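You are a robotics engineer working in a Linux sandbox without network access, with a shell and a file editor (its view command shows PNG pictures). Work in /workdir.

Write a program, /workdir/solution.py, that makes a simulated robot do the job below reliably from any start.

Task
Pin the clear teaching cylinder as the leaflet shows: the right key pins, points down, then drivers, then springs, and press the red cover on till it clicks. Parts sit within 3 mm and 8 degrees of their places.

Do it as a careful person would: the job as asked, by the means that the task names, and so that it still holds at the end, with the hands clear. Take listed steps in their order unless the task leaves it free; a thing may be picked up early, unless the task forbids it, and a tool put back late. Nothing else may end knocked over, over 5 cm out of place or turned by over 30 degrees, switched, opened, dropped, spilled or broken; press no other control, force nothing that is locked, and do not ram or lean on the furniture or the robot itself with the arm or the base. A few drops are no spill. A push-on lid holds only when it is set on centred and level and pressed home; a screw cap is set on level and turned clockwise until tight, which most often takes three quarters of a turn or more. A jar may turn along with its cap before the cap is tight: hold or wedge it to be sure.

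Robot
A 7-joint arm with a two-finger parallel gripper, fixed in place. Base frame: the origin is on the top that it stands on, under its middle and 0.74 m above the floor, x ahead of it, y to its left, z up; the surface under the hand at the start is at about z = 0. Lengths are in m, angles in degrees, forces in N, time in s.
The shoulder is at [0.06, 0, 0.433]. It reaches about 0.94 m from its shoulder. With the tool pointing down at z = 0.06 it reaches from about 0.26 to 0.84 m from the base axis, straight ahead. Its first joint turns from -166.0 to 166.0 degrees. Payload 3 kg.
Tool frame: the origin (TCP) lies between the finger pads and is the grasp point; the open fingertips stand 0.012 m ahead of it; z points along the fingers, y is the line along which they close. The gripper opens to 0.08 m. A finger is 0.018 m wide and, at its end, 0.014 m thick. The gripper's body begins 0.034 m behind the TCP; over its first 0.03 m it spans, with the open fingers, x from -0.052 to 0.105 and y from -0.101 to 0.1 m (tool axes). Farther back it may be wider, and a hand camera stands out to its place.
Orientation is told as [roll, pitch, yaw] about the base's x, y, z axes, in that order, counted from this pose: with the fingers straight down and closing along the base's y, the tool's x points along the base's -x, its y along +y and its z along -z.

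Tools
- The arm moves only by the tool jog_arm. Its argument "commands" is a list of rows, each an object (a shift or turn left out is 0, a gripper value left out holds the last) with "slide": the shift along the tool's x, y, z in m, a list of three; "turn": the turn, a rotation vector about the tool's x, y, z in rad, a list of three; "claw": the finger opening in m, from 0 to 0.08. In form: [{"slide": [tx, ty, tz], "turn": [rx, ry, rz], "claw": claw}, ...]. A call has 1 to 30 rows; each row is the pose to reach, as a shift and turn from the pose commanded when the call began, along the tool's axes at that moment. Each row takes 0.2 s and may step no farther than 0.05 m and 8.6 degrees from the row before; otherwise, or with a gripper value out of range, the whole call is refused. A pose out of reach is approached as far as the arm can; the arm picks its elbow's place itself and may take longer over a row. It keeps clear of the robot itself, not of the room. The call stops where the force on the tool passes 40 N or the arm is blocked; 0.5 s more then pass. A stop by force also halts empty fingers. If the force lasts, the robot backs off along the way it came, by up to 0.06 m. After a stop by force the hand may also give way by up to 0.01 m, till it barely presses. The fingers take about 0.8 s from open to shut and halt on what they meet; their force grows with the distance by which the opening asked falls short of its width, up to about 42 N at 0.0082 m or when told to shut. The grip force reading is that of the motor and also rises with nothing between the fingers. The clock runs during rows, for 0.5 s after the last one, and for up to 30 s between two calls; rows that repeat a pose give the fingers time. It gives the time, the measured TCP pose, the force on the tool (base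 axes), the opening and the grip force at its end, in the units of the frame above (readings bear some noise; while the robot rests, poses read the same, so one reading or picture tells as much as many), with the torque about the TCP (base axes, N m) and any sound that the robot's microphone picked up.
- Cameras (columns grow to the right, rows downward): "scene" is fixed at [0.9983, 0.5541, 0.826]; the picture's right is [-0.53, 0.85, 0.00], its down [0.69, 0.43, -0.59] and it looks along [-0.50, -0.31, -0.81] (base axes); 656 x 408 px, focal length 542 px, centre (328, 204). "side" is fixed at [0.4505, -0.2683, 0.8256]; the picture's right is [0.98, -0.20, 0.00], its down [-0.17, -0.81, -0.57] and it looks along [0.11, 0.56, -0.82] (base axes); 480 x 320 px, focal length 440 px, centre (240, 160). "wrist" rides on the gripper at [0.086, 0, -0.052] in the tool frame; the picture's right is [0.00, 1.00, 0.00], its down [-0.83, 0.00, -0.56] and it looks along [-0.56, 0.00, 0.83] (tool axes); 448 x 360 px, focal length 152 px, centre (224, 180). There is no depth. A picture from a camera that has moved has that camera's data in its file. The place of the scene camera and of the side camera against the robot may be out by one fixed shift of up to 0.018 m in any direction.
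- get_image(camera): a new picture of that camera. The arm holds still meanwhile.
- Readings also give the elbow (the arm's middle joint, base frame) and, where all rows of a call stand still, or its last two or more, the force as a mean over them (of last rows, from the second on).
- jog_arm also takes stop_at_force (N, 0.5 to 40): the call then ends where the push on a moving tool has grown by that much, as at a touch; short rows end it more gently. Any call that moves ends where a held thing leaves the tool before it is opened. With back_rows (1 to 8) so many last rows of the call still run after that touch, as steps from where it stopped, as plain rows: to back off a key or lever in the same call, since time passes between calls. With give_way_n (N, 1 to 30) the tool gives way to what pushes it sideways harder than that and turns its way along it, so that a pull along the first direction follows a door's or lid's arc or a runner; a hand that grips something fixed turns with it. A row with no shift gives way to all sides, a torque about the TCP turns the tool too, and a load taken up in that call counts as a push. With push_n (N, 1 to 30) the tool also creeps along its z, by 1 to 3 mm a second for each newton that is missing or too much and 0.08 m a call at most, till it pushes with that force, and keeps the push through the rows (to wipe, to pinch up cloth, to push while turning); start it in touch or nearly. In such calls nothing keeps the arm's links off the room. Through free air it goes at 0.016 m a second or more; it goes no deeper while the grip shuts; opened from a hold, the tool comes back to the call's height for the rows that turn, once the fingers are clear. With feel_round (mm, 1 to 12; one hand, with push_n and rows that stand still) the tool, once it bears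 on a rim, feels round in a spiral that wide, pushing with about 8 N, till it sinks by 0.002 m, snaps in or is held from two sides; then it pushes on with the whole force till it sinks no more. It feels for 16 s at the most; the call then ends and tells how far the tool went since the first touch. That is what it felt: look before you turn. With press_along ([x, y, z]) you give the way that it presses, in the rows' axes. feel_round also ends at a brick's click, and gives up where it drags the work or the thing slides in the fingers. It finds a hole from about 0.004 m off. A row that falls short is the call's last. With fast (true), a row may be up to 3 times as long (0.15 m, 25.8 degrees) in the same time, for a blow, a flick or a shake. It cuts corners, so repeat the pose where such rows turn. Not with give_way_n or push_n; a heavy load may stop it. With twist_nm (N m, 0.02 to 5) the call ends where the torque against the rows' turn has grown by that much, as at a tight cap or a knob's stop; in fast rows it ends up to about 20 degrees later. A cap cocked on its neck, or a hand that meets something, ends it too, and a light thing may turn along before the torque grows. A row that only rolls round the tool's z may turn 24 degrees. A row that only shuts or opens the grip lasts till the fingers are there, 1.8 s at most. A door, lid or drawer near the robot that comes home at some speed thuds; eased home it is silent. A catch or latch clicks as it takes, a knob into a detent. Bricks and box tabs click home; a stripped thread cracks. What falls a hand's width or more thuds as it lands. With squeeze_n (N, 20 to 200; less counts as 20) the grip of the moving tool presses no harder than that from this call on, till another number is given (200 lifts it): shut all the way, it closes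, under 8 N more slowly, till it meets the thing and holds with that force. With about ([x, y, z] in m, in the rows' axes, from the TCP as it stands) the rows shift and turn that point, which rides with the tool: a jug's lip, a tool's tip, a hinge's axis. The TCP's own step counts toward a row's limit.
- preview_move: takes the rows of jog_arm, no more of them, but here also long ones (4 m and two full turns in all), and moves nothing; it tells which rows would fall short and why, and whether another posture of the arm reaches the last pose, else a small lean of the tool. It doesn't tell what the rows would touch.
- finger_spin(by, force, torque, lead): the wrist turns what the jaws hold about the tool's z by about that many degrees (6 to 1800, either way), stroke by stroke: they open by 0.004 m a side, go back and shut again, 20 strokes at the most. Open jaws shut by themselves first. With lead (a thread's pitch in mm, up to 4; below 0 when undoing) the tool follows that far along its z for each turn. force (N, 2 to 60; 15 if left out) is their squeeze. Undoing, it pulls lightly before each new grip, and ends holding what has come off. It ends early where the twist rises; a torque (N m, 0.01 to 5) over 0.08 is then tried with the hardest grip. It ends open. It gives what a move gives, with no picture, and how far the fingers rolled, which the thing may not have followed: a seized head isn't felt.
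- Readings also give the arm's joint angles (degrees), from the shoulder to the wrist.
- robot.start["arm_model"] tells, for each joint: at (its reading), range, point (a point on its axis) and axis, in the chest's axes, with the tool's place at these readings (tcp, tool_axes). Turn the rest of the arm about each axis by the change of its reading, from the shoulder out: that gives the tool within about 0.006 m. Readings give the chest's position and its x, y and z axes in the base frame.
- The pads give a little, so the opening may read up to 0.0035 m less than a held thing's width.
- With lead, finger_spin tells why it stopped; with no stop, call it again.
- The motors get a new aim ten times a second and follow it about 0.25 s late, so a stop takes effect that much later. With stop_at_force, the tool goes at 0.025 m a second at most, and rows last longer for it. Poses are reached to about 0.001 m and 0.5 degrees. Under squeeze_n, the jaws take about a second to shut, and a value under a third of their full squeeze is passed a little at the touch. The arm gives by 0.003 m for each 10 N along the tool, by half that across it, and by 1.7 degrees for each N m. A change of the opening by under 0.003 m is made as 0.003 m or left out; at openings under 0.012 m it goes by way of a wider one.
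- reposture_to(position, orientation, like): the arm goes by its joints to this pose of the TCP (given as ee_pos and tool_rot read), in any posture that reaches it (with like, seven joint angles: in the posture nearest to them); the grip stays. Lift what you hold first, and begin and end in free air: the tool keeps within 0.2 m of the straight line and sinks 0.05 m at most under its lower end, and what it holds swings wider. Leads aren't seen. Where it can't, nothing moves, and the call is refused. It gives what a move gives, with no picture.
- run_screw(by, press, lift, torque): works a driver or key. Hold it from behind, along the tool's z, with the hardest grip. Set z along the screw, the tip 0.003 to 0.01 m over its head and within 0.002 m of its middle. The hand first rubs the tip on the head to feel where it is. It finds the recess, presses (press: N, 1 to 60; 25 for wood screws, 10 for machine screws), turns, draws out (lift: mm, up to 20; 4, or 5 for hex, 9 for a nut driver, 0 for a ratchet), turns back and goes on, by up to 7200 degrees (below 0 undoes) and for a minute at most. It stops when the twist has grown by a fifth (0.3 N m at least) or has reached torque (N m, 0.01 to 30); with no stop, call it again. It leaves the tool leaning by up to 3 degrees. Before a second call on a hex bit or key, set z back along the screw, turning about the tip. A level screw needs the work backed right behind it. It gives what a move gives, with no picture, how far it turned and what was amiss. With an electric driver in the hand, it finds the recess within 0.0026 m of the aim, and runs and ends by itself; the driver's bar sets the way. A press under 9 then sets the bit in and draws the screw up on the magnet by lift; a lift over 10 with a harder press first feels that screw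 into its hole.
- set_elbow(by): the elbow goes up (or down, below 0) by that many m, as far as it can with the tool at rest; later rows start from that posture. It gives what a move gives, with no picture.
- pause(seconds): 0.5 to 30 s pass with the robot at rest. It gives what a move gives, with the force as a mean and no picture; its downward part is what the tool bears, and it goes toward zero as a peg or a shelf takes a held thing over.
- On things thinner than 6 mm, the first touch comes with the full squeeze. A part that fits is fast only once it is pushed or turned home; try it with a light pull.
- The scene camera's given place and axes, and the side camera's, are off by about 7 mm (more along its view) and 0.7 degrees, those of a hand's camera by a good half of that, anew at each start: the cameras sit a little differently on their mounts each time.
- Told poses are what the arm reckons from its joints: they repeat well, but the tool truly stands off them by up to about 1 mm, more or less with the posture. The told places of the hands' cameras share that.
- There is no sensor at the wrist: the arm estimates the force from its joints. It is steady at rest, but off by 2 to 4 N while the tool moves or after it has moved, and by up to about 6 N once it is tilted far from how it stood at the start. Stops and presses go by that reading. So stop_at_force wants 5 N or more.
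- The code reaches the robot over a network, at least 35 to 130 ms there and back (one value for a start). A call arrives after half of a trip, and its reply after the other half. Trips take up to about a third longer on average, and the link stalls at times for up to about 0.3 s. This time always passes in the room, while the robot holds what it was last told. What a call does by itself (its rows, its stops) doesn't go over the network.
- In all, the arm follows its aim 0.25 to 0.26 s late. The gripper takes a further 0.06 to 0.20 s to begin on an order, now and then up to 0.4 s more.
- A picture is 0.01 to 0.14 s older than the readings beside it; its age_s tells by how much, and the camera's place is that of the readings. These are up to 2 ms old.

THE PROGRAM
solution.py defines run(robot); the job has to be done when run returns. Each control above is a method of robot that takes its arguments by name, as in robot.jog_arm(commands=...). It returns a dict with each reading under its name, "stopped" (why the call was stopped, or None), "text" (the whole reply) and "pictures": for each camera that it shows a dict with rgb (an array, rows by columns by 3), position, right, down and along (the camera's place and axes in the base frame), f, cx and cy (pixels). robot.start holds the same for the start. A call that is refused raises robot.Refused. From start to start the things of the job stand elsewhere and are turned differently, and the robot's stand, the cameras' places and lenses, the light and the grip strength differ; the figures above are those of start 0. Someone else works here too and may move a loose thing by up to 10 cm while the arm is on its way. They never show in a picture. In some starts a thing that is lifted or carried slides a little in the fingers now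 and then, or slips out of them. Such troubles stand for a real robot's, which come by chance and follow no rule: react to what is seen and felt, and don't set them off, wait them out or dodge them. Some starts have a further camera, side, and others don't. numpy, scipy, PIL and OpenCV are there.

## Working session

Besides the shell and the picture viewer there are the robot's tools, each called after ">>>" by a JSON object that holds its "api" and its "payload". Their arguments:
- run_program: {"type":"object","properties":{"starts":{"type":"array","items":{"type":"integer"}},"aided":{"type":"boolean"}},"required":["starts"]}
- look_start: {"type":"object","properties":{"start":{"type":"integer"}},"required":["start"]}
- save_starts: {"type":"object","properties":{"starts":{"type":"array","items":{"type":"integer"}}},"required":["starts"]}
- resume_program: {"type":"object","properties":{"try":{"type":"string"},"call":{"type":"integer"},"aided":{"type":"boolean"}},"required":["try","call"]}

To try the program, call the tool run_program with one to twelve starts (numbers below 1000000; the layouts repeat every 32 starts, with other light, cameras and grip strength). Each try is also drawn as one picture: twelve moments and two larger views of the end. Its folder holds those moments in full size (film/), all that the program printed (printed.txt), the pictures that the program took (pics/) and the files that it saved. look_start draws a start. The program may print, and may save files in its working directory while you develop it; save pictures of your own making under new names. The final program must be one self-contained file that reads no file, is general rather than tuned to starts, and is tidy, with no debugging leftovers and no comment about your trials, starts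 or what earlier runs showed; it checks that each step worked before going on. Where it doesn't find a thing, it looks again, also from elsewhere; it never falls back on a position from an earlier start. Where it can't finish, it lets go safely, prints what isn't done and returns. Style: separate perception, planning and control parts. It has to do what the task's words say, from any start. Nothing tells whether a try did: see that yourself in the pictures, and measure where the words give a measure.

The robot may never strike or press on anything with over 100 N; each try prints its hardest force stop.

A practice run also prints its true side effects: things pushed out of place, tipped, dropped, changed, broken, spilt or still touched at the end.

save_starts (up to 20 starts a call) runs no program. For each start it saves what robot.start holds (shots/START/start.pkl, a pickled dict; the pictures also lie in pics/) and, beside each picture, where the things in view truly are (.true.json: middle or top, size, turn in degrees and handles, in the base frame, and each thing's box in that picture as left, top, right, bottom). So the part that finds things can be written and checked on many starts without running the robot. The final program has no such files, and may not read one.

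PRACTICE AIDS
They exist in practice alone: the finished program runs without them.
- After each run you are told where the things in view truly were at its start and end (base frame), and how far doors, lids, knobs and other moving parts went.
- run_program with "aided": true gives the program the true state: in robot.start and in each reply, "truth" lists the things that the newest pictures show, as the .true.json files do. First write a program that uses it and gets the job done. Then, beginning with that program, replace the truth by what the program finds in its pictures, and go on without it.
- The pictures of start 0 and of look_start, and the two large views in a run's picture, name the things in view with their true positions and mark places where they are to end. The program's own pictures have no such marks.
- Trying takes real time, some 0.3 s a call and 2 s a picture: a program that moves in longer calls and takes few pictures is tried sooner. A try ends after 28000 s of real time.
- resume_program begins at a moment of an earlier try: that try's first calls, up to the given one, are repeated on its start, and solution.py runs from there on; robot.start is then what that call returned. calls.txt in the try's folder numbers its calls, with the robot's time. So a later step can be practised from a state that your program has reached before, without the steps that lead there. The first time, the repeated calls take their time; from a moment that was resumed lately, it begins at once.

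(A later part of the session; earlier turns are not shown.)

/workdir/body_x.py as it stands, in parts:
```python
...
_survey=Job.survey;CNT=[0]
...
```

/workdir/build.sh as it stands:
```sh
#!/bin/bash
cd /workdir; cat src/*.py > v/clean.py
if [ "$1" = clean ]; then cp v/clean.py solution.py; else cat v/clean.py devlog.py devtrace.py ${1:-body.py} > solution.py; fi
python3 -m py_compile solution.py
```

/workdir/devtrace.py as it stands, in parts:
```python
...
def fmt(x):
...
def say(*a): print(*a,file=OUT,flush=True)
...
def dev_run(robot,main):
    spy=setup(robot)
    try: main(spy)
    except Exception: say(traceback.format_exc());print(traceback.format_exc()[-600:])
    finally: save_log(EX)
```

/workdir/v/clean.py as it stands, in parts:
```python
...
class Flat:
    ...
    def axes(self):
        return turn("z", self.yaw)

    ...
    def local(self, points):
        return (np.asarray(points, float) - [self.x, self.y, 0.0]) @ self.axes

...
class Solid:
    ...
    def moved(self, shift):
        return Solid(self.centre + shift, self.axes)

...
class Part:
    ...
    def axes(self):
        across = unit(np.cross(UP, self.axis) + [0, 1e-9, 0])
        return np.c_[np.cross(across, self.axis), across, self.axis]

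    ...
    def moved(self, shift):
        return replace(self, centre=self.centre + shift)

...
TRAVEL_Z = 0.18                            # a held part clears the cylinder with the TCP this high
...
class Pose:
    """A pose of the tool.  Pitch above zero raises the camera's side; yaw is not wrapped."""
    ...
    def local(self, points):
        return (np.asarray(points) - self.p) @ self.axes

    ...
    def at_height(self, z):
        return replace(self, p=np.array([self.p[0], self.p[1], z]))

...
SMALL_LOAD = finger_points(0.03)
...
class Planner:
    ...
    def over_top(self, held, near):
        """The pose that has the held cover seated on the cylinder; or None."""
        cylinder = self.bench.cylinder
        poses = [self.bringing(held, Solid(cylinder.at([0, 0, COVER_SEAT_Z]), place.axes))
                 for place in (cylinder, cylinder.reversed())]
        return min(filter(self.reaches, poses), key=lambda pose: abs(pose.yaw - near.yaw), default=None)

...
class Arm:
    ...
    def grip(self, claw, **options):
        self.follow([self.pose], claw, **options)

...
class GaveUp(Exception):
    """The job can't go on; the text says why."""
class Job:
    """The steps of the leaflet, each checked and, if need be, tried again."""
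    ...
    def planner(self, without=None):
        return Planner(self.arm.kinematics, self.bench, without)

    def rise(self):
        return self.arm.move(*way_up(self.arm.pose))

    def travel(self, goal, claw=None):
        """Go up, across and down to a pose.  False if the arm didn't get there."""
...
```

>>> {"api": "run_program", "payload": {"starts": [226,227,228,229,230,231,232,233,234,235,236,237], "aided": true}}

```text
start 226: the program ran to its end; ended at 577 s after 344 calls; force stops 1, the hardest at 40 N; side effects: none; picture: runs/059_start226/film.png
truly, at the start (base frame, m): green key pin middle [0.273, 0.566, 0.018], turned 90.0 degrees; brass driver pin middle [0.319, 0.278, 0.015], turned 86.0 degrees; pin spring middle [0.275, 0.663, 0.016], turned 85.0 degrees; red key pin middle [0.273, 0.478, 0.015], turned 90.0 degrees; brass driver pin middle [0.277, 0.282, 0.015], turned 86.0 degrees; pin spring middle [0.273, 0.615, 0.012], turned 157.0 degrees; purple key pin middle [0.37, 0.559, 0.017], turned -106.0 degrees; brass driver pin middle [0.235, 0.285, 0.015], turned 86.0 degrees; pin spring middle [0.192, 0.67, 0.016], turned 85.0 degrees; yellow key pin middle [0.273, 0.522, 0.017], turned 90.0 degrees; brass driver pin middle [0.193, 0.288, 0.015], turned 86.0 degrees; pin spring middle [0.15, 0.673, 0.016], turned 85.0 degrees; blue key pin middle [0.308, 0.377, 0.016], turned 43.0 degrees; brass driver pin middle [0.045, 0.327, 0.011], turned 170.0 degrees; pin spring middle [0.065, 0.481, 0.012], turned 120.0 degrees; red spring cover middle [0.159, 0.764, 0.008], turned 149.0 degrees
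truly, at the end (base frame, m): green key pin middle [0.166, 0.472, 0.067], turned 90.0 degrees; brass driver pin middle [0.165, 0.534, 0.092], turned 10.0 degrees; red key pin middle [0.166, 0.493, 0.07], turned 92.0 degrees; brass driver pin middle [0.166, 0.556, 0.092], turned -172.0 degrees; purple key pin middle [0.166, 0.514, 0.064], turned -14.0 degrees; brass driver pin middle [0.165, 0.514, 0.092], turned 157.0 degrees; yellow key pin middle [0.166, 0.535, 0.069], turned 88.0 degrees; brass driver pin middle [0.166, 0.493, 0.092], turned 168.0 degrees; blue key pin middle [0.165, 0.555, 0.066], turned 148.0 degrees; brass driver pin middle [0.166, 0.471, 0.092], turned -138.0 degrees; red spring cover middle [0.166, 0.513, 0.128], turned 90.0 degrees; teaching cylinder middle [0.166, 0.493, 0.064], turned 90.0 degrees; orange key pin middle [0.273, 0.434, 0.014], turned 90.0 degrees; pink key pin middle [0.323, 0.544, 0.023], turned 90.0 degrees; numbered pin rack middle [0.302, 0.5, 0.006], turned 90.0 degrees; spring rack middle [0.193, 0.67, 0.006], turned 85.0 degrees
Done: the key pins, drivers and springs are in, and the cover has clicked.

start 227: the program ran to its end; ended at 722 s after 435 calls; force stops 0; side effects: none; picture: runs/059_start227/film.png
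truly, at the start (base frame, m): green key pin middle [0.555, 0.324, 0.018], turned 47.0 degrees; brass driver pin middle [0.384, 0.113, 0.015], turned 46.0 degrees; pin spring middle [0.643, 0.243, 0.012], turned -102.0 degrees; red key pin middle [0.495, 0.26, 0.015], turned 47.0 degrees; brass driver pin middle [0.354, 0.142, 0.015], turned 46.0 degrees; pin spring middle [0.625, 0.327, 0.012], turned -96.0 degrees; purple key pin middle [0.554, 0.175, 0.017], turned -71.0 degrees; brass driver pin middle [0.324, 0.171, 0.015], turned 46.0 degrees; pin spring middle [0.611, 0.413, 0.016], turned 49.0 degrees; yellow key pin middle [0.525, 0.292, 0.017], turned 47.0 degrees; brass driver pin middle [0.293, 0.2, 0.015], turned 46.0 degrees; pin spring middle [0.58, 0.441, 0.016], turned 49.0 degrees; blue key pin middle [0.434, 0.077, 0.016], turned -71.0 degrees; brass driver pin middle [0.241, 0.322, 0.011], turned 16.0 degrees; pin spring middle [0.377, 0.478, 0.012], turned 49.0 degrees; red spring cover middle [0.708, 0.441, 0.008], turned 144.0 degrees
truly, at the end (base frame, m): green key pin middle [0.416, 0.324, 0.067], turned 58.0 degrees; brass driver pin middle [0.461, 0.368, 0.092], turned 136.0 degrees; pin spring middle [0.416, 0.324, 0.115], turned 1.0 degrees; red key pin middle [0.431, 0.339, 0.07], turned 60.0 degrees; brass driver pin middle [0.416, 0.323, 0.092], turned 118.0 degrees; purple key pin middle [0.445, 0.354, 0.064], turned 14.0 degrees; brass driver pin middle [0.43, 0.338, 0.092], turned 122.0 degrees; yellow key pin middle [0.46, 0.369, 0.069], turned 56.0 degrees; brass driver pin middle [0.446, 0.354, 0.092], turned 117.0 degrees; blue key pin middle [0.475, 0.383, 0.066], turned 29.0 degrees; brass driver pin middle [0.475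, 0.384, 0.092], turned -13.0 degrees; red spring cover middle [0.446, 0.354, 0.128], turned -135.0 degrees; teaching cylinder middle [0.431, 0.339, 0.064], turned 45.0 degrees; orange key pin middle [0.465, 0.227, 0.014], turned 47.0 degrees; pink key pin middle [0.576, 0.274, 0.023], turned 47.0 degrees; numbered pin rack middle [0.531, 0.256, 0.006], turned 47.0 degrees
Done: the key pins, drivers and springs are in, and the cover has clicked.

start 228: the program ran to its end; ended at 599 s after 372 calls; force stops 2, the hardest at 40 N; side effects: none; picture: runs/059_start228/film.png
truly, at the start (base frame, m): green key pin middle [0.668, 0.274, 0.014], turned -55.0 degrees; brass driver pin middle [0.457, 0.086, 0.015], turned 48.0 degrees; pin spring middle [0.779, 0.258, 0.012], turned 74.0 degrees; red key pin middle [0.566, 0.18, 0.015], turned 45.0 degrees; brass driver pin middle [0.426, 0.114, 0.015], turned 48.0 degrees; pin spring middle [0.698, 0.313, 0.016], turned 45.0 degrees; purple key pin middle [0.58, 0.041, 0.017], turned 79.0 degrees; brass driver pin middle [0.394, 0.142, 0.015], turned 48.0 degrees; pin spring middle [0.668, 0.343, 0.016], turned 45.0 degrees; yellow key pin middle [0.598, 0.211, 0.017], turned 45.0 degrees; brass driver pin middle [0.363, 0.17, 0.015], turned 48.0 degrees; pin spring middle [0.639, 0.373, 0.016], turned 45.0 degrees; blue key pin middle [0.621, 0.075, 0.016], turned -12.0 degrees; brass driver pin middle [0.332, 0.198, 0.015], turned 48.0 degrees; pin spring middle [0.561, 0.438, 0.012], turned -91.0 degrees; red spring cover middle [0.685, 0.513, 0.008], turned -153.0 degrees
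truly, at the end (base frame, m): green key pin middle [0.486, 0.253, 0.067], turned -104.0 degrees; brass driver pin middle [0.531, 0.298, 0.092], turned 151.0 degrees; pin spring middle [0.486, 0.253, 0.115], turned 164.0 degrees; red key pin middle [0.502, 0.268, 0.07], turned 55.0 degrees; brass driver pin middle [0.502, 0.267, 0.092], turned 145.0 degrees; pin spring middle [0.531, 0.297, 0.115], turned 126.0 degrees; purple key pin middle [0.516, 0.283, 0.064], turned 5.0 degrees; brass driver pin middle [0.546, 0.313, 0.092], turned -19.0 degrees; pin spring middle [0.545, 0.312, 0.115], turned 120.0 degrees; yellow key pin middle [0.53, 0.298, 0.069], turned 45.0 degrees; brass driver pin middle [0.516, 0.282, 0.092], turned 123.0 degrees; pin spring middle [0.516, 0.283, 0.115], turned -30.0 degrees; blue key pin middle [0.546, 0.313, 0.066], turned 74.0 degrees; brass driver pin middle [0.486, 0.253, 0.092], turned 125.0 degrees; pin spring middle [0.501, 0.268, 0.115], turned -66.0 degrees; red spring cover middle [0.516, 0.283, 0.128], turned -135.0 degrees
Done: the key pins, drivers and springs are in, and the cover has clicked.

start 229: the program ran to its end; ended at 620 s after 373 calls; force stops 1, the hardest at 40 N; side effects: none; picture: runs/059_start229/film.png
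truly, at the start (base frame, m): green key pin middle [0.572, 0.348, 0.018], turned 44.0 degrees; brass driver pin middle [0.459, 0.145, 0.015], turned 63.0 degrees; pin spring middle [0.683, 0.284, 0.012], turned 125.0 degrees; red key pin middle [0.509, 0.286, 0.015], turned 44.0 degrees; brass driver pin middle [0.422, 0.164, 0.015], turned 63.0 degrees; pin spring middle [0.637, 0.364, 0.012], turned 56.0 degrees; purple key pin middle [0.642, 0.269, 0.017], turned 158.0 degrees; brass driver pin middle [0.384, 0.184, 0.015], turned 63.0 degrees; pin spring middle [0.644, 0.432, 0.016], turned 44.0 degrees; yellow key pin middle [0.541, 0.317, 0.017], turned 44.0 degrees; brass driver pin middle [0.347, 0.203, 0.015], turned 63.0 degrees; pin spring middle [0.614, 0.463, 0.016], turned 44.0 degrees; blue key pin middle [0.614, 0.227, 0.016], turned -44.0 degrees; brass driver pin middle [0.321, 0.362, 0.011], turned -115.0 degrees; pin spring middle [0.502, 0.536, 0.012], turned 145.0 degrees; red spring cover middle [0.672, 0.544, 0.008], turned 140.0 degrees
truly, at the end (base frame, m): green key pin middle [0.451, 0.36, 0.067], turned 34.0 degrees; brass driver pin middle [0.51, 0.418, 0.092], turned 146.0 degrees; pin spring middle [0.496, 0.404, 0.115], turned -151.0 degrees; red key pin middle [0.466, 0.374, 0.07], turned 43.0 degrees; brass driver pin middle [0.496, 0.404, 0.092], turned 148.0 degrees; pin spring middle [0.51, 0.419, 0.115], turned -11.0 degrees; purple key pin middle [0.481, 0.389, 0.064], turned -125.0 degrees; brass driver pin middle [0.466, 0.374, 0.092], turned 138.0 degrees; pin spring middle [0.466, 0.374, 0.115], turned 120.0 degrees; yellow key pin middle [0.495, 0.404, 0.069], turned 43.0 degrees; brass driver pin middle [0.481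, 0.389, 0.092], turned 121.0 degrees; blue key pin middle [0.511, 0.419, 0.066], turned 35.0 degrees; brass driver pin middle [0.452, 0.36, 0.092], turned -145.0 degrees; pin spring middle [0.451, 0.36, 0.115], turned 153.0 degrees; red spring cover middle [0.481, 0.389, 0.128], turned -135.0 degrees; teaching cylinder middle [0.466, 0.374, 0.064], turned 45.0 degrees
Done: the key pins, drivers and springs are in, and the cover has clicked.

start 230: the program ran to its end; ended at 586 s after 361 calls; force stops 0; side effects: none; picture: runs/059_start230/film.png
truly, at the start (base frame, m): green key pin middle [0.57, -0.211, 0.018], turned 0.0 degrees; brass driver pin middle [0.361, -0.299, 0.011], turned -8.0 degrees; pin spring middle [0.799, -0.168, 0.012], turned 115.0 degrees; red key pin middle [0.482, -0.211, 0.015], turned 0.0 degrees; brass driver pin middle [0.338, -0.171, 0.015], turned 8.0 degrees; pin spring middle [0.631, -0.256, 0.012], turned 4.0 degrees; purple key pin middle [0.619, -0.312, 0.017], turned 109.0 degrees; brass driver pin middle [0.332, -0.13, 0.015], turned 8.0 degrees; pin spring middle [0.665, -0.18, 0.016], turned 0.0 degrees; yellow key pin middle [0.526, -0.211, 0.017], turned 0.0 degrees; brass driver pin middle [0.326, -0.088, 0.015], turned 8.0 degrees; pin spring middle [0.714, -0.139, 0.007], turned 99.0 degrees; blue key pin middle [0.403, -0.324, 0.016], turned 78.0 degrees; brass driver pin middle [0.321, -0.047, 0.015], turned 8.0 degrees; pin spring middle [0.654, -0.037, 0.012], turned 67.0 degrees; red spring cover middle [0.782, -0.055, 0.008], turned 72.0 degrees
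truly, at the end (base frame, m): green key pin middle [0.473, -0.115, 0.067], turned 14.0 degrees; brass driver pin middle [0.473, -0.115, 0.092], turned -83.0 degrees; red key pin middle [0.494, -0.115, 0.07], turned 3.0 degrees; brass driver pin middle [0.515, -0.115, 0.092], turned 98.0 degrees; purple key pin middle [0.515, -0.115, 0.064], turned -172.0 degrees; brass driver pin middle [0.557, -0.115, 0.092], turned -49.0 degrees; yellow key pin middle [0.536, -0.115, 0.069], turned 0.0 degrees; brass driver pin middle [0.536, -0.115, 0.092], turned -25.0 degrees; blue key pin middle [0.557, -0.115, 0.066], turned 5.0 degrees; brass driver pin middle [0.494, -0.115, 0.092], turned 102.0 degrees; red spring cover middle [0.515, -0.115, 0.128], turned 0.0 degrees; teaching cylinder middle [0.494, -0.115, 0.064], turned 0.0 degrees; orange key pin middle [0.439, -0.211, 0.014], turned 0.0 degrees; pink key pin middle [0.549, -0.261, 0.023], turned 0.0 degrees; numbered pin rack middle [0.505, -0.24, 0.006], turned 0.0 degrees; spring rack middle [0.665, -0.18, 0.006], turned 0.0 degrees
Done: the key pins, drivers and springs are in, and the cover has clicked.

start 231: the program ran to its end; ended at 705 s after 406 calls; force stops 2, the hardest at 40 N; side effects: none; picture: runs/059_start231/film.png
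truly, at the start (base frame, m): green key pin middle [0.545, 0.234, 0.018], turned 43.0 degrees; brass driver pin middle [0.439, 0.032, 0.015], turned 58.0 degrees; pin spring middle [0.709, 0.255, 0.012], turned -48.0 degrees; red key pin middle [0.481, 0.175, 0.015], turned 43.0 degrees; brass driver pin middle [0.404, 0.054, 0.015], turned 58.0 degrees; pin spring middle [0.581, 0.274, 0.012], turned -158.0 degrees; purple key pin middle [0.531, 0.153, 0.021], turned 43.0 degrees; brass driver pin middle [0.368, 0.076, 0.015], turned 58.0 degrees; pin spring middle [0.598, 0.343, 0.016], turned 45.0 degrees; yellow key pin middle [0.513, 0.204, 0.017], turned 43.0 degrees; brass driver pin middle [0.333, 0.099, 0.015], turned 58.0 degrees; pin spring middle [0.568, 0.373, 0.016], turned 45.0 degrees; blue key pin middle [0.503, 0.02, 0.016], turned -86.0 degrees; brass driver pin middle [0.286, 0.273, 0.011], turned 160.0 degrees; pin spring middle [0.475, 0.427, 0.012], turned 148.0 degrees; red spring cover middle [0.634, 0.521, 0.008], turned 22.0 degrees
truly, at the end (base frame, m): green key pin middle [0.416, 0.253, 0.067], turned 39.0 degrees; brass driver pin middle [0.46, 0.297, 0.092], turned -15.0 degrees; pin spring middle [0.416, 0.253, 0.115], turned 35.0 degrees; red key pin middle [0.43, 0.268, 0.07], turned 60.0 degrees; brass driver pin middle [0.474, 0.313, 0.092], turned 160.0 degrees; pin spring middle [0.46, 0.298, 0.115], turned -165.0 degrees; purple key pin middle [0.445, 0.283, 0.064], turned 102.0 degrees; brass driver pin middle [0.445, 0.283, 0.092], turned 149.0 degrees; yellow key pin middle [0.46, 0.297, 0.069], turned 42.0 degrees; brass driver pin middle [0.43, 0.268, 0.092], turned 147.0 degrees; pin spring middle [0.445,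 0.283, 0.115], turned -23.0 degrees; blue key pin middle [0.474, 0.313, 0.066], turned -169.0 degrees; brass driver pin middle [0.416, 0.253, 0.092], turned 131.0 degrees; pin spring middle [0.43, 0.268, 0.115], turned 154.0 degrees; red spring cover middle [0.445, 0.283, 0.128], turned 45.0 degrees; teaching cylinder middle [0.43, 0.268, 0.064], turned 45.0 degrees
Done: the key pins, drivers and springs are in, and the cover has clicked.

start 232: the program ran to its end; ended at 668 s after 395 calls; force stops 2, the hardest at 40 N; side effects: none; picture: runs/059_start232/film.png
truly, at the start (base frame, m): green key pin middle [0.616, 0.237, 0.018], turned 43.0 degrees; brass driver pin middle [0.432, 0.024, 0.015], turned 24.0 degrees; pin spring middle [0.718, 0.177, 0.012], turned -20.0 degrees; red key pin middle [0.552, 0.177, 0.015], turned 43.0 degrees; brass driver pin middle [0.415, 0.063, 0.015], turned 24.0 degrees; pin spring middle [0.698, 0.313, 0.016], turned 45.0 degrees; purple key pin middle [0.65, 0.106, 0.017], turned 96.0 degrees; brass driver pin middle [0.399, 0.101, 0.015], turned 24.0 degrees; pin spring middle [0.668, 0.343, 0.016], turned 45.0 degrees; yellow key pin middle [0.584, 0.207, 0.017], turned 43.0 degrees; brass driver pin middle [0.382, 0.14, 0.015], turned 24.0 degrees; pin spring middle [0.479, 0.365, 0.012], turned 144.0 degrees; blue key pin middle [0.561, 0.024, 0.016], turned -117.0 degrees; brass driver pin middle [0.365, 0.178, 0.015], turned 24.0 degrees; pin spring middle [0.511, 0.449, 0.012], turned -169.0 degrees; red spring cover middle [0.653, 0.513, 0.008], turned -7.0 degrees
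truly, at the end (base frame, m): green key pin middle [0.483, 0.252, 0.067], turned 5.0 degrees; brass driver pin middle [0.542, 0.311, 0.092], turned -58.0 degrees; red key pin middle [0.497, 0.266, 0.07], turned 52.0 degrees; brass driver pin middle [0.513, 0.281, 0.092], turned 122.0 degrees; pin spring middle [0.542, 0.311, 0.115], turned 117.0 degrees; purple key pin middle [0.512, 0.281, 0.064], turned -169.0 degrees; brass driver pin middle [0.483, 0.251, 0.092], turned 114.0 degrees; pin spring middle [0.498, 0.267, 0.115], turned 119.0 degrees; yellow key pin middle [0.528, 0.296, 0.069], turned 65.0 degrees; brass driver pin middle [0.528, 0.296, 0.092], turned 67.0 degrees; pin spring middle [0.527, 0.296, 0.115], turned -179.0 degrees; blue key pin middle [0.542, 0.311, 0.066], turned 168.0 degrees; brass driver pin middle [0.498, 0.266, 0.092], turned 100.0 degrees; pin spring middle [0.513, 0.281, 0.115], turned -161.0 degrees; red spring cover middle [0.513, 0.281, 0.129], turned 45.0 degrees; teaching cylinder middle [0.498, 0.266, 0.064], turned 45.0 degrees
Done: the key pins, drivers and springs are in, and the cover has clicked.

start 233: the program ran to its end; ended at 805 s after 474 calls; force stops 3, the hardest at 40 N; side effects: none; picture: runs/059_start233/film.png
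truly, at the start (base frame, m): green key pin middle [0.616, -0.223, 0.018], turned 0.0 degrees; brass driver pin middle [0.34, -0.243, 0.015], turned -4.0 degrees; pin spring middle [0.783, -0.333, 0.012], turned 139.0 degrees; red key pin middle [0.528, -0.223, 0.015], turned 0.0 degrees; brass driver pin middle [0.343, -0.201, 0.015], turned -4.0 degrees; pin spring middle [0.671, -0.26, 0.012], turned 62.0 degrees; purple key pin middle [0.55, -0.273, 0.021], turned 0.0 degrees; brass driver pin middle [0.346, -0.159, 0.015], turned -4.0 degrees; pin spring middle [0.737, -0.158, 0.016], turned 2.0 degrees; yellow key pin middle [0.572, -0.223, 0.017], turned 0.0 degrees; brass driver pin middle [0.349, -0.117, 0.015], turned -4.0 degrees; pin spring middle [0.735, -0.116, 0.016], turned 2.0 degrees; blue key pin middle [0.462, -0.326, 0.016], turned 7.0 degrees; brass driver pin middle [0.352, -0.075, 0.015], turned -4.0 degrees; pin spring middle [0.728, -0.021, 0.012], turned 64.0 degrees; red spring cover middle [0.854, -0.236, 0.008], turned 30.0 degrees
truly, at the end (base frame, m): green key pin middle [0.522, -0.115, 0.067], turned -9.0 degrees; brass driver pin middle [0.607, -0.114, 0.092], turned -80.0 degrees; red key pin middle [0.544, -0.114, 0.07], turned 1.0 degrees; brass driver pin middle [0.565, -0.114, 0.092], turned 103.0 degrees; pin spring middle [0.607, -0.115, 0.115], turned 156.0 degrees; purple key pin middle [0.565, -0.115, 0.064], turned 90.0 degrees; brass driver pin middle [0.544, -0.114, 0.092], turned 37.0 degrees; pin spring middle [0.544, -0.115, 0.115], turned 76.0 degrees; yellow key pin middle [0.585, -0.114, 0.069], turned 2.0 degrees; brass driver pin middle [0.523, -0.114, 0.092], turned -33.0 degrees; pin spring middle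 [0.585, -0.115, 0.115], turned 54.0 degrees; blue key pin middle [0.606, -0.115, 0.066], turned 105.0 degrees; brass driver pin middle [0.586, -0.114, 0.092], turned 84.0 degrees; pin spring middle [0.523, -0.114, 0.115], turned -13.0 degrees; red spring cover middle [0.565, -0.114, 0.128], turned 0.0 degrees; teaching cylinder middle [0.544, -0.115, 0.064], turned 0.0 degrees
Done: the key pins, drivers and springs are in, and the cover has clicked.

start 234: the program ran to its end; ended at 744 s after 425 calls; force stops 2, the hardest at 40 N; side effects: none; picture: runs/059_start234/film.png
truly, at the start (base frame, m): green key pin middle [0.572, 0.249, 0.018], turned 41.0 degrees; brass driver pin middle [0.369, 0.057, 0.015], turned 48.0 degrees; pin spring middle [0.765, 0.284, 0.012], turned 122.0 degrees; red key pin middle [0.505, 0.192, 0.015], turned 41.0 degrees; brass driver pin middle [0.338, 0.085, 0.015], turned 48.0 degrees; pin spring middle [0.577, 0.345, 0.016], turned 46.0 degrees; purple key pin middle [0.629, 0.156, 0.017], turned 178.0 degrees; brass driver pin middle [0.307, 0.113, 0.015], turned 48.0 degrees; pin spring middle [0.547, 0.375, 0.016], turned 46.0 degrees; yellow key pin middle [0.539, 0.221, 0.017], turned 41.0 degrees; brass driver pin middle [0.276, 0.141, 0.015], turned 48.0 degrees; pin spring middle [0.517, 0.404, 0.016], turned 46.0 degrees; blue key pin middle [0.538, 0.055, 0.016], turned 83.0 degrees; brass driver pin middle [0.375, 0.139, 0.011], turned 96.0 degrees; pin spring middle [0.48, 0.487, 0.007], turned -167.0 degrees; red spring cover middle [0.694, 0.354, 0.008], turned 151.0 degrees
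truly, at the end (base frame, m): green key pin middle [0.412, 0.254, 0.067], turned 48.0 degrees; brass driver pin middle [0.412, 0.254, 0.092], turned 143.0 degrees; pin spring middle [0.427, 0.269, 0.115], turned -172.0 degrees; red key pin middle [0.427, 0.269, 0.07], turned 36.0 degrees; brass driver pin middle [0.427, 0.269, 0.092], turned 141.0 degrees; purple key pin middle [0.443, 0.283, 0.064], turned -93.0 degrees; brass driver pin middle [0.442, 0.283, 0.092], turned 137.0 degrees; yellow key pin middle [0.457, 0.298, 0.069], turned 37.0 degrees; brass driver pin middle [0.457, 0.298, 0.092], turned 145.0 degrees; pin spring middle [0.473, 0.312, 0.115], turned -23.0 degrees; blue key pin middle [0.473, 0.312, 0.066], turned 180.0 degrees; brass driver pin middle [0.473, 0.312, 0.092], turned 149.0 degrees; red spring cover middle [0.443, 0.283, 0.129], turned -136.0 degrees; teaching cylinder middle [0.427, 0.269, 0.064], turned 44.0 degrees; orange key pin middle [0.472, 0.163, 0.014], turned 41.0 degrees; spring rack middle [0.547, 0.374, 0.006], turned 46.0 degrees
Done: the key pins, drivers and springs are in, and the cover has clicked.

start 235: the program ran to its end; ended at 586 s after 376 calls; force stops 1, the hardest at 40 N; side effects: none; picture: runs/059_start235/film.png
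truly, at the start (base frame, m): green key pin middle [0.258, 0.545, 0.018], turned 94.0 degrees; brass driver pin middle [0.305, 0.226, 0.015], turned 87.0 degrees; pin spring middle [0.233, 0.721, 0.012], turned -142.0 degrees; red key pin middle [0.265, 0.457, 0.015], turned 94.0 degrees; brass driver pin middle [0.263, 0.228, 0.015], turned 87.0 degrees; pin spring middle [0.272, 0.615, 0.016], turned 90.0 degrees; purple key pin middle [0.381, 0.319, 0.017], turned -33.0 degrees; brass driver pin middle [0.221, 0.23, 0.015], turned 87.0 degrees; pin spring middle [0.23, 0.615, 0.016], turned 90.0 degrees; yellow key pin middle [0.261, 0.501, 0.017], turned 94.0 degrees; brass driver pin middle [0.179, 0.232, 0.015], turned 87.0 degrees; pin spring middle [0.188, 0.615, 0.016], turned 90.0 degrees; blue key pin middle [0.328, 0.328, 0.016], turned 154.0 degrees; brass driver pin middle [0.137, 0.234, 0.015], turned 87.0 degrees; pin spring middle [0.069, 0.619, 0.012], turned -106.0 degrees; red spring cover middle [0.19, 0.783, 0.008], turned 168.0 degrees
truly, at the end (base frame, m): green key pin middle [0.165, 0.423, 0.067], turned 96.0 degrees; brass driver pin middle [0.165, 0.507, 0.092], turned -8.0 degrees; red key pin middle [0.165, 0.444, 0.07], turned 101.0 degrees; brass driver pin middle [0.165, 0.443, 0.092], turned 11.0 degrees; pin spring middle [0.165, 0.485, 0.115], turned 163.0 degrees; purple key pin middle [0.165, 0.464, 0.064], turned -92.0 degrees; brass driver pin middle [0.165, 0.464, 0.092], turned 12.0 degrees; yellow key pin middle [0.165, 0.486, 0.069], turned 96.0 degrees; brass driver pin middle [0.165, 0.486, 0.092], turned -174.0 degrees; blue key pin middle [0.165, 0.507, 0.066], turned -107.0 degrees; brass driver pin middle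 [0.165, 0.423, 0.092], turned 37.0 degrees; pin spring middle [0.165, 0.507, 0.115], turned -34.0 degrees; red spring cover middle [0.165, 0.465, 0.128], turned 90.0 degrees; teaching cylinder middle [0.165, 0.444, 0.064], turned 90.0 degrees; orange key pin middle [0.268, 0.414, 0.014], turned 94.0 degrees; pink key pin middle [0.309, 0.527, 0.023], turned 94.0 degrees
Done: the key pins, drivers and springs are in, and the cover has clicked.

start 236: the program ran to its end; ended at 548 s after 354 calls; force stops 0; side effects: none; picture: runs/059_start236/film.png
truly, at the start (base frame, m): green key pin middle [0.523, 0.299, 0.018], turned 45.0 degrees; brass driver pin middle [0.395, 0.089, 0.015], turned 68.0 degrees; pin spring middle [0.698, 0.33, 0.012], turned 55.0 degrees; red key pin middle [0.461, 0.237, 0.015], turned 45.0 degrees; brass driver pin middle [0.356, 0.105, 0.015], turned 68.0 degrees; pin spring middle [0.617, 0.332, 0.016], turned 51.0 degrees; purple key pin middle [0.511, 0.217, 0.021], turned 45.0 degrees; brass driver pin middle [0.317, 0.12, 0.015], turned 68.0 degrees; pin spring middle [0.585, 0.359, 0.016], turned 51.0 degrees; yellow key pin middle [0.492, 0.268, 0.017], turned 45.0 degrees; brass driver pin middle [0.278, 0.136, 0.015], turned 68.0 degrees; pin spring middle [0.552, 0.386, 0.016], turned 51.0 degrees; blue key pin middle [0.543, 0.142, 0.016], turned 123.0 degrees; brass driver pin middle [0.239, 0.152, 0.015], turned 68.0 degrees; pin spring middle [0.463, 0.507, 0.012], turned -84.0 degrees; red spring cover middle [0.617, 0.524, 0.008], turned -12.0 degrees
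truly, at the end (base frame, m): green key pin middle [0.381, 0.288, 0.067], turned 47.0 degrees; brass driver pin middle [0.44, 0.348, 0.092], turned 158.0 degrees; pin spring middle [0.38, 0.289, 0.115], turned 137.0 degrees; red key pin middle [0.396, 0.303, 0.07], turned 45.0 degrees; brass driver pin middle [0.41, 0.318, 0.092], turned 158.0 degrees; pin spring middle [0.425, 0.333, 0.115], turned 122.0 degrees; purple key pin middle [0.41, 0.318, 0.064], turned 86.0 degrees; brass driver pin middle [0.38, 0.289, 0.092], turned 159.0 degrees; pin spring middle [0.41, 0.318, 0.115], turned 125.0 degrees; yellow key pin middle [0.425, 0.333, 0.069], turned 46.0 degrees; brass driver pin middle [0.426, 0.333, 0.092], turned 170.0 degrees; pin spring middle [0.439, 0.348, 0.115], turned 125.0 degrees; blue key pin middle [0.44, 0.348, 0.066], turned -146.0 degrees; brass driver pin middle [0.396, 0.303, 0.092], turned -167.0 degrees; pin spring middle [0.396, 0.303, 0.115], turned -54.0 degrees; red spring cover middle [0.41, 0.318, 0.129], turned 45.0 degrees
Done: the key pins, drivers and springs are in, and the cover has clicked.

start 237: the program ran to its end; ended at 791 s after 470 calls; force stops 4, the hardest at 40 N; side effects: none; picture: runs/059_start237/film.png
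truly, at the start (base frame, m): green key pin middle [0.225, 0.58, 0.018], turned 86.0 degrees; brass driver pin middle [0.265, 0.322, 0.015], turned 105.0 degrees; pin spring middle [0.299, 0.706, 0.012], turned 38.0 degrees; red key pin middle [0.219, 0.493, 0.015], turned 86.0 degrees; brass driver pin middle [0.224, 0.311, 0.015], turned 105.0 degrees; pin spring middle [0.243, 0.757, 0.012], turned -112.0 degrees; purple key pin middle [0.341, 0.484, 0.017], turned 85.0 degrees; brass driver pin middle [0.184, 0.3, 0.015], turned 105.0 degrees; pin spring middle [0.158, 0.7, 0.007], turned 162.0 degrees; yellow key pin middle [0.222, 0.536, 0.017], turned 86.0 degrees; brass driver pin middle [0.143, 0.289, 0.015], turned 105.0 degrees; pin spring middle [0.122, 0.655, 0.016], turned 88.0 degrees; blue key pin middle [0.324, 0.363, 0.016], turned 66.0 degrees; brass driver pin middle [0.028, 0.434, 0.011], turned 51.0 degrees; pin spring middle [0.001, 0.67, 0.012], turned 154.0 degrees; red spring cover middle [0.153, 0.811, 0.008], turned 105.0 degrees
truly, at the end (base frame, m): green key pin middle [0.116, 0.469, 0.067], turned 94.0 degrees; brass driver pin middle [0.115, 0.532, 0.092], turned -158.0 degrees; red key pin middle [0.116, 0.49, 0.07], turned 81.0 degrees; brass driver pin middle [0.116, 0.49, 0.092], turned -168.0 degrees; purple key pin middle [0.116, 0.511, 0.064], turned 170.0 degrees; brass driver pin middle [0.116, 0.511, 0.092], turned -171.0 degrees; yellow key pin middle [0.115, 0.532, 0.069], turned 80.0 degrees; brass driver pin middle [0.116, 0.47, 0.092], turned 55.0 degrees; blue key pin middle [0.115, 0.553, 0.066], turned 168.0 degrees; brass driver pin middle [0.116, 0.553, 0.092], turned -145.0 degrees; red spring cover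 middle [0.116, 0.511, 0.128], turned 90.0 degrees; teaching cylinder middle [0.116, 0.49, 0.064], turned 90.0 degrees; orange key pin middle [0.216, 0.448, 0.014], turned 86.0 degrees; numbered pin rack middle [0.25, 0.512, 0.006], turned 86.0 degrees; pink key pin middle [0.273, 0.555, 0.023], turned 86.0 degrees; spring rack middle [0.164, 0.653, 0.006], turned 88.0 degrees
Done: the key pins, drivers and springs are in, and the cover has clicked.
```

```bash
cd /workdir; cat rep.py; python3 rep.py 059 | cut -c1-260; python3 ver.py 059
```

```text
import sys,re,glob
# compact report of a run: rep.py 012 [start]
for d in sorted(glob.glob(f'runs/{sys.argv[1]}_start'+(sys.argv[2] if sys.argv[2:] else '*'))):
    o=open(d+'/out.txt').read().split('\n');sp=open(d+'/spy.txt').read().split('\n')
    c=lambda r:sum(bool(re.search(r,l)) for l in o)
    print(d[5:],'fill',c(r'^fill'),'feel',c('bear_down'),'survey',c(r'^ *survey'),'appNone',c('approach .*-> None'),'pickNone',c('take .*-> None'),'insF',c('insert .*-> False'),'isinF',c('is_in .*-> False'),'travelF',c('travel .*-> False'),'moveF',c(' move .*-> False'),'elbow',sum(' set ' in l[:9] for l in sp),'heard',[(l.split()[0],re.findall(r'heard: (\w+)',l)[0]) for l in sp if 'heard' in l],'hard',re.findall(r'(\d+), the hardest at (\d+)',''.join(sp))[-1:],'left',[l.split()[0] for l in sp if re.search('slid|slip|left the|leaves',l)],[l for l in o if 'Error' in l or 'GaveUp:' in l])
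059_start226 fill 15 feel 4 survey 1 appNone 0 pickNone 0 insF 0 isinF 0 travelF 0 moveF 0 elbow 0 heard [('338', 'snap')] hard [('1', '40')] left [] []
059_start227 fill 15 feel 8 survey 3 appNone 2 pickNone 0 insF 0 isinF 0 travelF 0 moveF 1 elbow 0 heard [('429', 'snap')] hard [] left [] []
059_start228 fill 15 feel 9 survey 1 appNone 0 pickNone 0 insF 0 isinF 0 travelF 0 moveF 1 elbow 0 heard [('366', 'snap')] hard [('2', '40')] left [] []
059_start229 fill 15 feel 5 survey 1 appNone 0 pickNone 0 insF 0 isinF 0 travelF 0 moveF 0 elbow 0 heard [('367', 'snap')] hard [('1', '40')] left [] []
059_start230 fill 15 feel 6 survey 1 appNone 0 pickNone 0 insF 0 isinF 0 travelF 0 moveF 0 elbow 0 heard [('355', 'snap')] hard [] left [] []
059_start231 fill 15 feel 6 survey 2 appNone 0 pickNone 0 insF 1 isinF 0 travelF 1 moveF 1 elbow 0 heard [('273', 'thud'), ('400', 'snap')] hard [('2', '40')] left ['273'] []
059_start232 fill 15 feel 7 survey 2 appNone 0 pickNone 0 insF 1 isinF 0 travelF 1 moveF 1 elbow 0 heard [('257', 'thud'), ('389', 'snap')] hard [('2', '40')] left ['257'] []
059_start233 fill 15 feel 12 survey 3 appNone 0 pickNone 1 insF 0 isinF 0 travelF 0 moveF 1 elbow 0 heard [('468', 'snap')] hard [('3', '40')] left ['147'] []
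059_start234 fill 15 feel 6 survey 2 appNone 0 pickNone 0 insF 0 isinF 0 travelF 0 moveF 1 elbow 0 heard [('232', 'thud'), ('419', 'snap')] hard [('2', '40')] left ['232'] []
059_start235 fill 15 feel 7 survey 1 appNone 0 pickNone 0 insF 0 isinF 0 travelF 0 moveF 0 elbow 0 heard [('370', 'snap')] hard [('1', '40')] left [] []
059_start236 fill 15 feel 1 survey 1 appNone 0 pickNone 0 insF 0 isinF 0 travelF 0 moveF 0 elbow 0 heard [('348', 'snap')] hard [] left [] []
059_start237 fill 15 feel 9 survey 3 appNone 1 pickNone 0 insF 1 isinF 0 travelF 1 moveF 2 elbow 0 heard [('262', 'thud'), ('464', 'snap')] hard [('4', '40')] left ['262'] []
```

View /workdir/v/a.png

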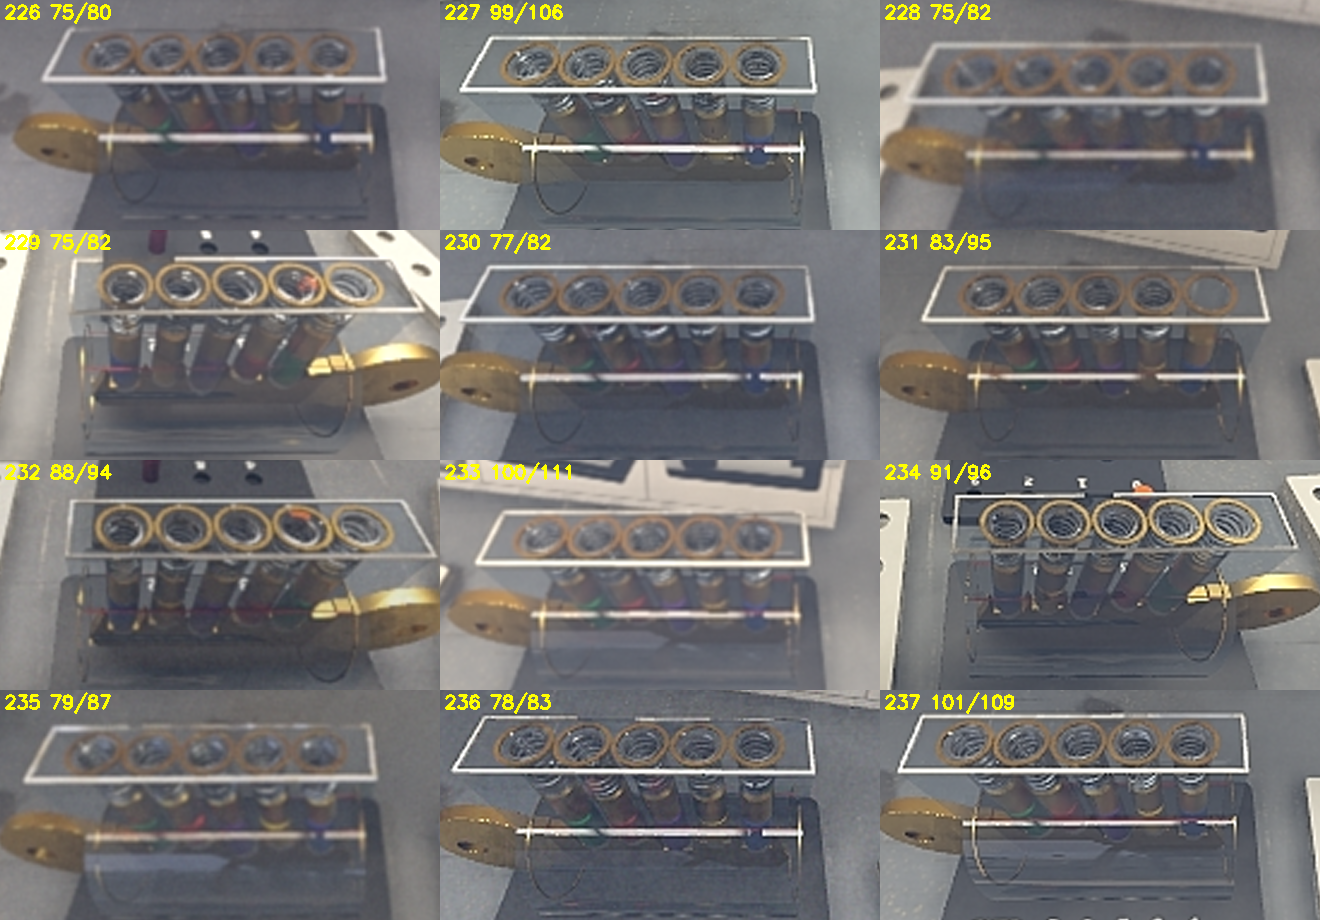

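```bash
cd /workdir; grep -n "is_in\|^fill" runs/059_start231/out.txt | tail -4 | cut -c1-150; for s in 226 228 233 237; do echo == $s; grep -n "hardest" runs/059_start$s/spy.txt | awk -F'force stops' '{print}' | cut -c1-260 | head -6; done; cat src/p_arm.py
```

```text
136: is_in #335-336 spring 3 -> True
137:fill #318-336 spring 3 -> None
149: is_in #369-370 spring 4 -> True
150:fill #336-370 spring 4 -> None
== 226
77:77 jog fill/insert/bear_down 154.1 [0.1638, 0.4943, 0.1406] [0.2, 0.1, 179.9] [0.4, -0.4, 0.7] 0.0134 [78.5, 25.7, -0.3, 134.8, 0.1, 19.7, -101.8] {'push_n': 6, 'feel_round': 4} the tool went since the first touch: [-0.0002, -0.0002, -0.005] stopped in row 
== 228
64:64 jog fill/insert/bear_down 133.6 [0.4863, 0.2534, 0.1409] [0.0, 0.2, -44.9] [-0.5, 1.5, -1.4] 0.0134 [31.2, 24.7, -0.4, 136.6, 1.0, 18.6, 74.9] {'push_n': 6, 'feel_round': 4} the tool went since the first touch: [-0.0001, -0.0003, -0.0095] stopped in row 
65:65 jog fill/insert/release 134.3 [0.4862, 0.2534, 0.1402] [0.0, 0.1, -44.9] [-0.2, 1.1, 0.6] 0.0235 [31.3, 24.8, -0.4, 136.7, 1.0, 18.5, 74.9]  stopped in row 1: the force on the tool passed its limit at 40 N (the readings are from af HARD stops so far: 2, 
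== 233
97:97 jog fill/insert/bear_down 182.2 [0.5645, -0.1128, 0.1406] [0.0, 0.2, 90.0] [1.5, -0.8, 2.0] 0.0136 [-12.3, 26.8, -0.2, 132.5, -0.2, 20.6, -102.4] {'push_n': 6, 'feel_round': 4} the tool went since the first touch: [-0.0005, 0.0003, 0.0] stopped in row 3:
113:113 jog fill/insert/bear_down 206.4 [0.5853, -0.1132, 0.142] [0.1, 0.2, 90.2] [3.2, -1.3, 0.3] 0.0136 [-12.1, 28.7, -0.1, 128.4, -0.5, 23.0, -101.9] {'push_n': 6, 'feel_round': 4} the tool went since the first touch: [-0.0012, 0.0018, -0.0063] stopped in r
433:433 jog put_cover_on/move_cover/drag_cover/bear_down 743.8 [0.8609, -0.1048, 0.0306] [0.0, -16.0, -7.2] [0.6, -0.5, 1.1] 0.0 [-8.3, 81.2, 1.5, 50.6, -2.2, 32.2, 0.6] {'push_n': 8} stopped in row 4: the force on the tool passed its limit at 40 N (the readin
== 237
133:133 jog fill/insert/bear_down 229.3 [0.1144, 0.5572, 0.1401] [0.2, 0.0, 180.0] [-2.0, 0.0, -1.1] 0.0137 [81.1, 31.3, 3.0, 123.5, -3.6, 25.4, -93.1] {'push_n': 6, 'feel_round': 4} the tool went since the first touch: [-0.0009, -0.0006, 0.0001] stopped in ro
134:134 jog fill/insert/release 229.9 [0.1143, 0.5575, 0.1401] [0.2, 0.0, 180.0] [-1.1, 0.2, 4.4] 0.0237 [81.2, 31.4, 2.9, 123.5, -3.6, 25.4, -93.0]  stopped in row 1: the force on the tool passed its limit at 40 N (the readings are from af HARD stops so far: 
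165:165 jog fill/insert/bear_down 278.6 [0.1156, 0.4737, 0.1411] [0.3, -6.9, -179.6] [-2.0, -1.1, 0.2] 0.0133 [82.8, 23.1, 0.8, 138.8, 19.3, 20.2, -115.1] {'push_n': 6, 'feel_round': 4} the tool went since the first touch: [-0.0006, -0.0002, 0.0] stopped in ro
166:166 jog fill/insert/release 279.2 [0.1155, 0.4738, 0.1411] [0.2, -6.9, -179.6] [-3.5, -1.2, 0.9] 0.0233 [82.9, 23.2, 0.8, 138.8, 19.3, 20.1, -115.1]  stopped in row 1: the force on the tool passed its limit at 40 N (the readings are from af HARD stops so f
# =============================================================================
# Control
# =============================================================================

class Arm:
    """Moves the tool by absolute poses and takes pictures."""

    def __init__(self, robot):
        self.robot, self.reading = robot, robot.start
        self.kinematics = Kinematics(robot.start)
        self.mount = np.zeros(6)
        self.has_clicked = False

    @property
    def pose(self):
        roll, pitch, yaw = np.radians(self.reading["tool_rot"])
        return self.kinematics.unwound(Pose(np.array(self.reading["ee_pos"]), yaw, pitch, roll))

    @property
    def gap(self):
        return self.reading["finger_gap"]

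    def follow(self, poses, claw=None, **options):
        """Go through poses, one in each row.  False if the arm was stopped or would not go."""
        start = self.pose
        rows = [{"slide": start.local(pose.p).tolist(),
                 "turn": Rotation.from_matrix(start.axes.T @ pose.axes).as_rotvec().tolist(),
                 **({} if claw is None else {"claw": claw})} for pose in poses]
        try:
            self.reading = self.robot.jog_arm(commands=rows, **options)
        except self.robot.Refused:
            return False
        self.has_clicked |= bool(re.search(r"heard:.*(snap|click)", self.reading["text"]))
        return not self.reading["stopped"]

    def move(self, *goals, step=0.04, **options):
        """Go from pose to pose in straight lines.  False if the arm didn't get there."""
        poses = [self.pose]
        for goal in goals:
            poses += poses[-1].towards(goal, step, np.radians(7.5)) + [goal]
        del poses[0]
        while poses:
            turned = np.cumsum([0] + [abs(b.yaw - a.yaw) + abs(b.pitch - a.pitch) for a, b in zip(poses, poses[1:30])])
            count = np.searchsorted(turned, np.radians(100))
            if not self.follow(poses[:count], **options) or np.linalg.norm(self.pose.p - poses[count - 1].p) > 0.006:
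                return False
            del poses[:count]
            if poses:
                self.straighten()
                poses[:1] = self.pose.towards(poses[0], step, np.radians(7.5))
        return True

    @property
    def joints(self):
        return np.radians(self.reading["joint angles"])

    def take_postures(self, postures):
        """Go by the joints from posture to posture, as far as the robot finds a way."""
        for joints in postures:
            tcp, tool, _, _ = self.kinematics.forward(joints)
            angles = Rotation.from_matrix(tool @ FINGERS_DOWN).as_euler("xyz", degrees=True)
            try:
                self.reading = self.robot.reposture_to(position=tcp.tolist(), orientation=angles.tolist(),
                                                       like=np.degrees(joints).tolist())
            except self.robot.Refused:
                return
            if self.reading["stopped"]:
                return

    def straighten(self):
        """Straight moves twist the arm bit by bit; in free air, this takes it back to its plain posture."""
        if self.pose.p[2] > TRAVEL_Z - 0.03:
            self.take_postures(self.kinematics.way_to_plain(self.pose, self.joints))

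    def untangle(self):
        """Get the arm into its plain posture, wherever it has started."""
        self.take_postures(self.kinematics.way_off_post(self.joints))
        self.straighten()

    def lower(self, goal, force=5, step=0.0015):
        """Go straight down to a pose, gently.  False if the tool met something before."""
        return self.move(goal.at_height(self.pose.p[2] - 0.0005), goal, step=step, stop_at_force=force)

    def bear_down(self, poses, push, **options):
        """Go through poses while pushing straight down."""
        return self.follow(poses, push_n=push, press_along=(self.pose.axes.T @ -UP).tolist(), **options)

    def stroke(self, start, end):
        """Press the fingertips on what lies at a pose, and draw them along to another."""
        self.lower(start.moved(0.002 * UP), force=8, step=0.004)
        self.bear_down([self.pose] * 8, 8)
        self.bear_down(self.pose.towards(end.moved(self.pose.p - start.p), 0.006, np.radians(3)), 8)
        self.move(above(self.pose))

    def feel_round(self, width, push):
        self.bear_down([self.pose] * 3, push, feel_round=width)

    def grip(self, claw, **options):
        self.follow([self.pose], claw, **options)

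    def shoot(self):
        """A picture from the hand, with the pose and the opening that go with it."""
        return self.robot.get_image(camera="wrist")["pictures"]["wrist"], self.pose, self.gap

    def look(self):
        return hand_view(*self.shoot(), self.mount)

    def look_from_room(self):
        """New views from the fixed cameras."""
        cameras = [name for name in ("scene", "side") if name in self.robot.start["pictures"]]
        return [View(self.robot.get_image(camera=name)["pictures"][name]) for name in cameras]
```

```bash
cd /workdir; cat > body_y.py <<'E'
main=run
ST={}
class Dropped(Exception): pass
_seat=Job.seat_cover;_put=Job.put_cover_on;_survey=Job.survey
def seat_cover(self,held):
    if ST['n']>=3: return _seat(self,held)
    ST['n']+=1;rng=ST['rng'];c=self.bench.cylinder
    first=ST.setdefault('first',self.arm.pose)
    seat=self.planner().over_top(held,first)
    if seat is None: return _seat(self,held)
    goal=seat.moved(-0.055*c.axes[:,1]);s=rng.uniform(.15,.9)
    p=Pose(first.p*(1-s)+goal.p*s+np.r_[rng.normal(0,.012,2),0],first.yaw*(1-s)+goal.yaw*s+rng.normal(0,.1),first.pitch*(1-s)+goal.pitch*s).at_height(TRAVEL_Z)
    if not self.travel(p): return
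    self.arm.grip(.045);self.taken_from=None;self.load=SMALL_LOAD;self.bench.cover=None;self.rise()
    say('DROP',ST['n'],'s %.2f'%s,fmt(p),c.local(p.p).round(3));ST['surveys']=0
    raise Dropped
def put_cover_on(self):
    while True:
        try: return _put(self)
        except Dropped: pass
def survey(self,shots):
    ST['surveys']+=1
    if ST['surveys']>8: raise GaveUp('dev limit')
    return _survey(self,shots)
Job.seat_cover=seat_cover;Job.put_cover_on=put_cover_on;Job.survey=survey
def run(robot):
    ST.clear();ST.update(n=0,surveys=0,rng=np.random.default_rng(int(robot.start['pictures']['scene']['rgb'].sum())));dev_run(robot,main)
E
./build.sh body_y.py
```

```text
(no output)
```

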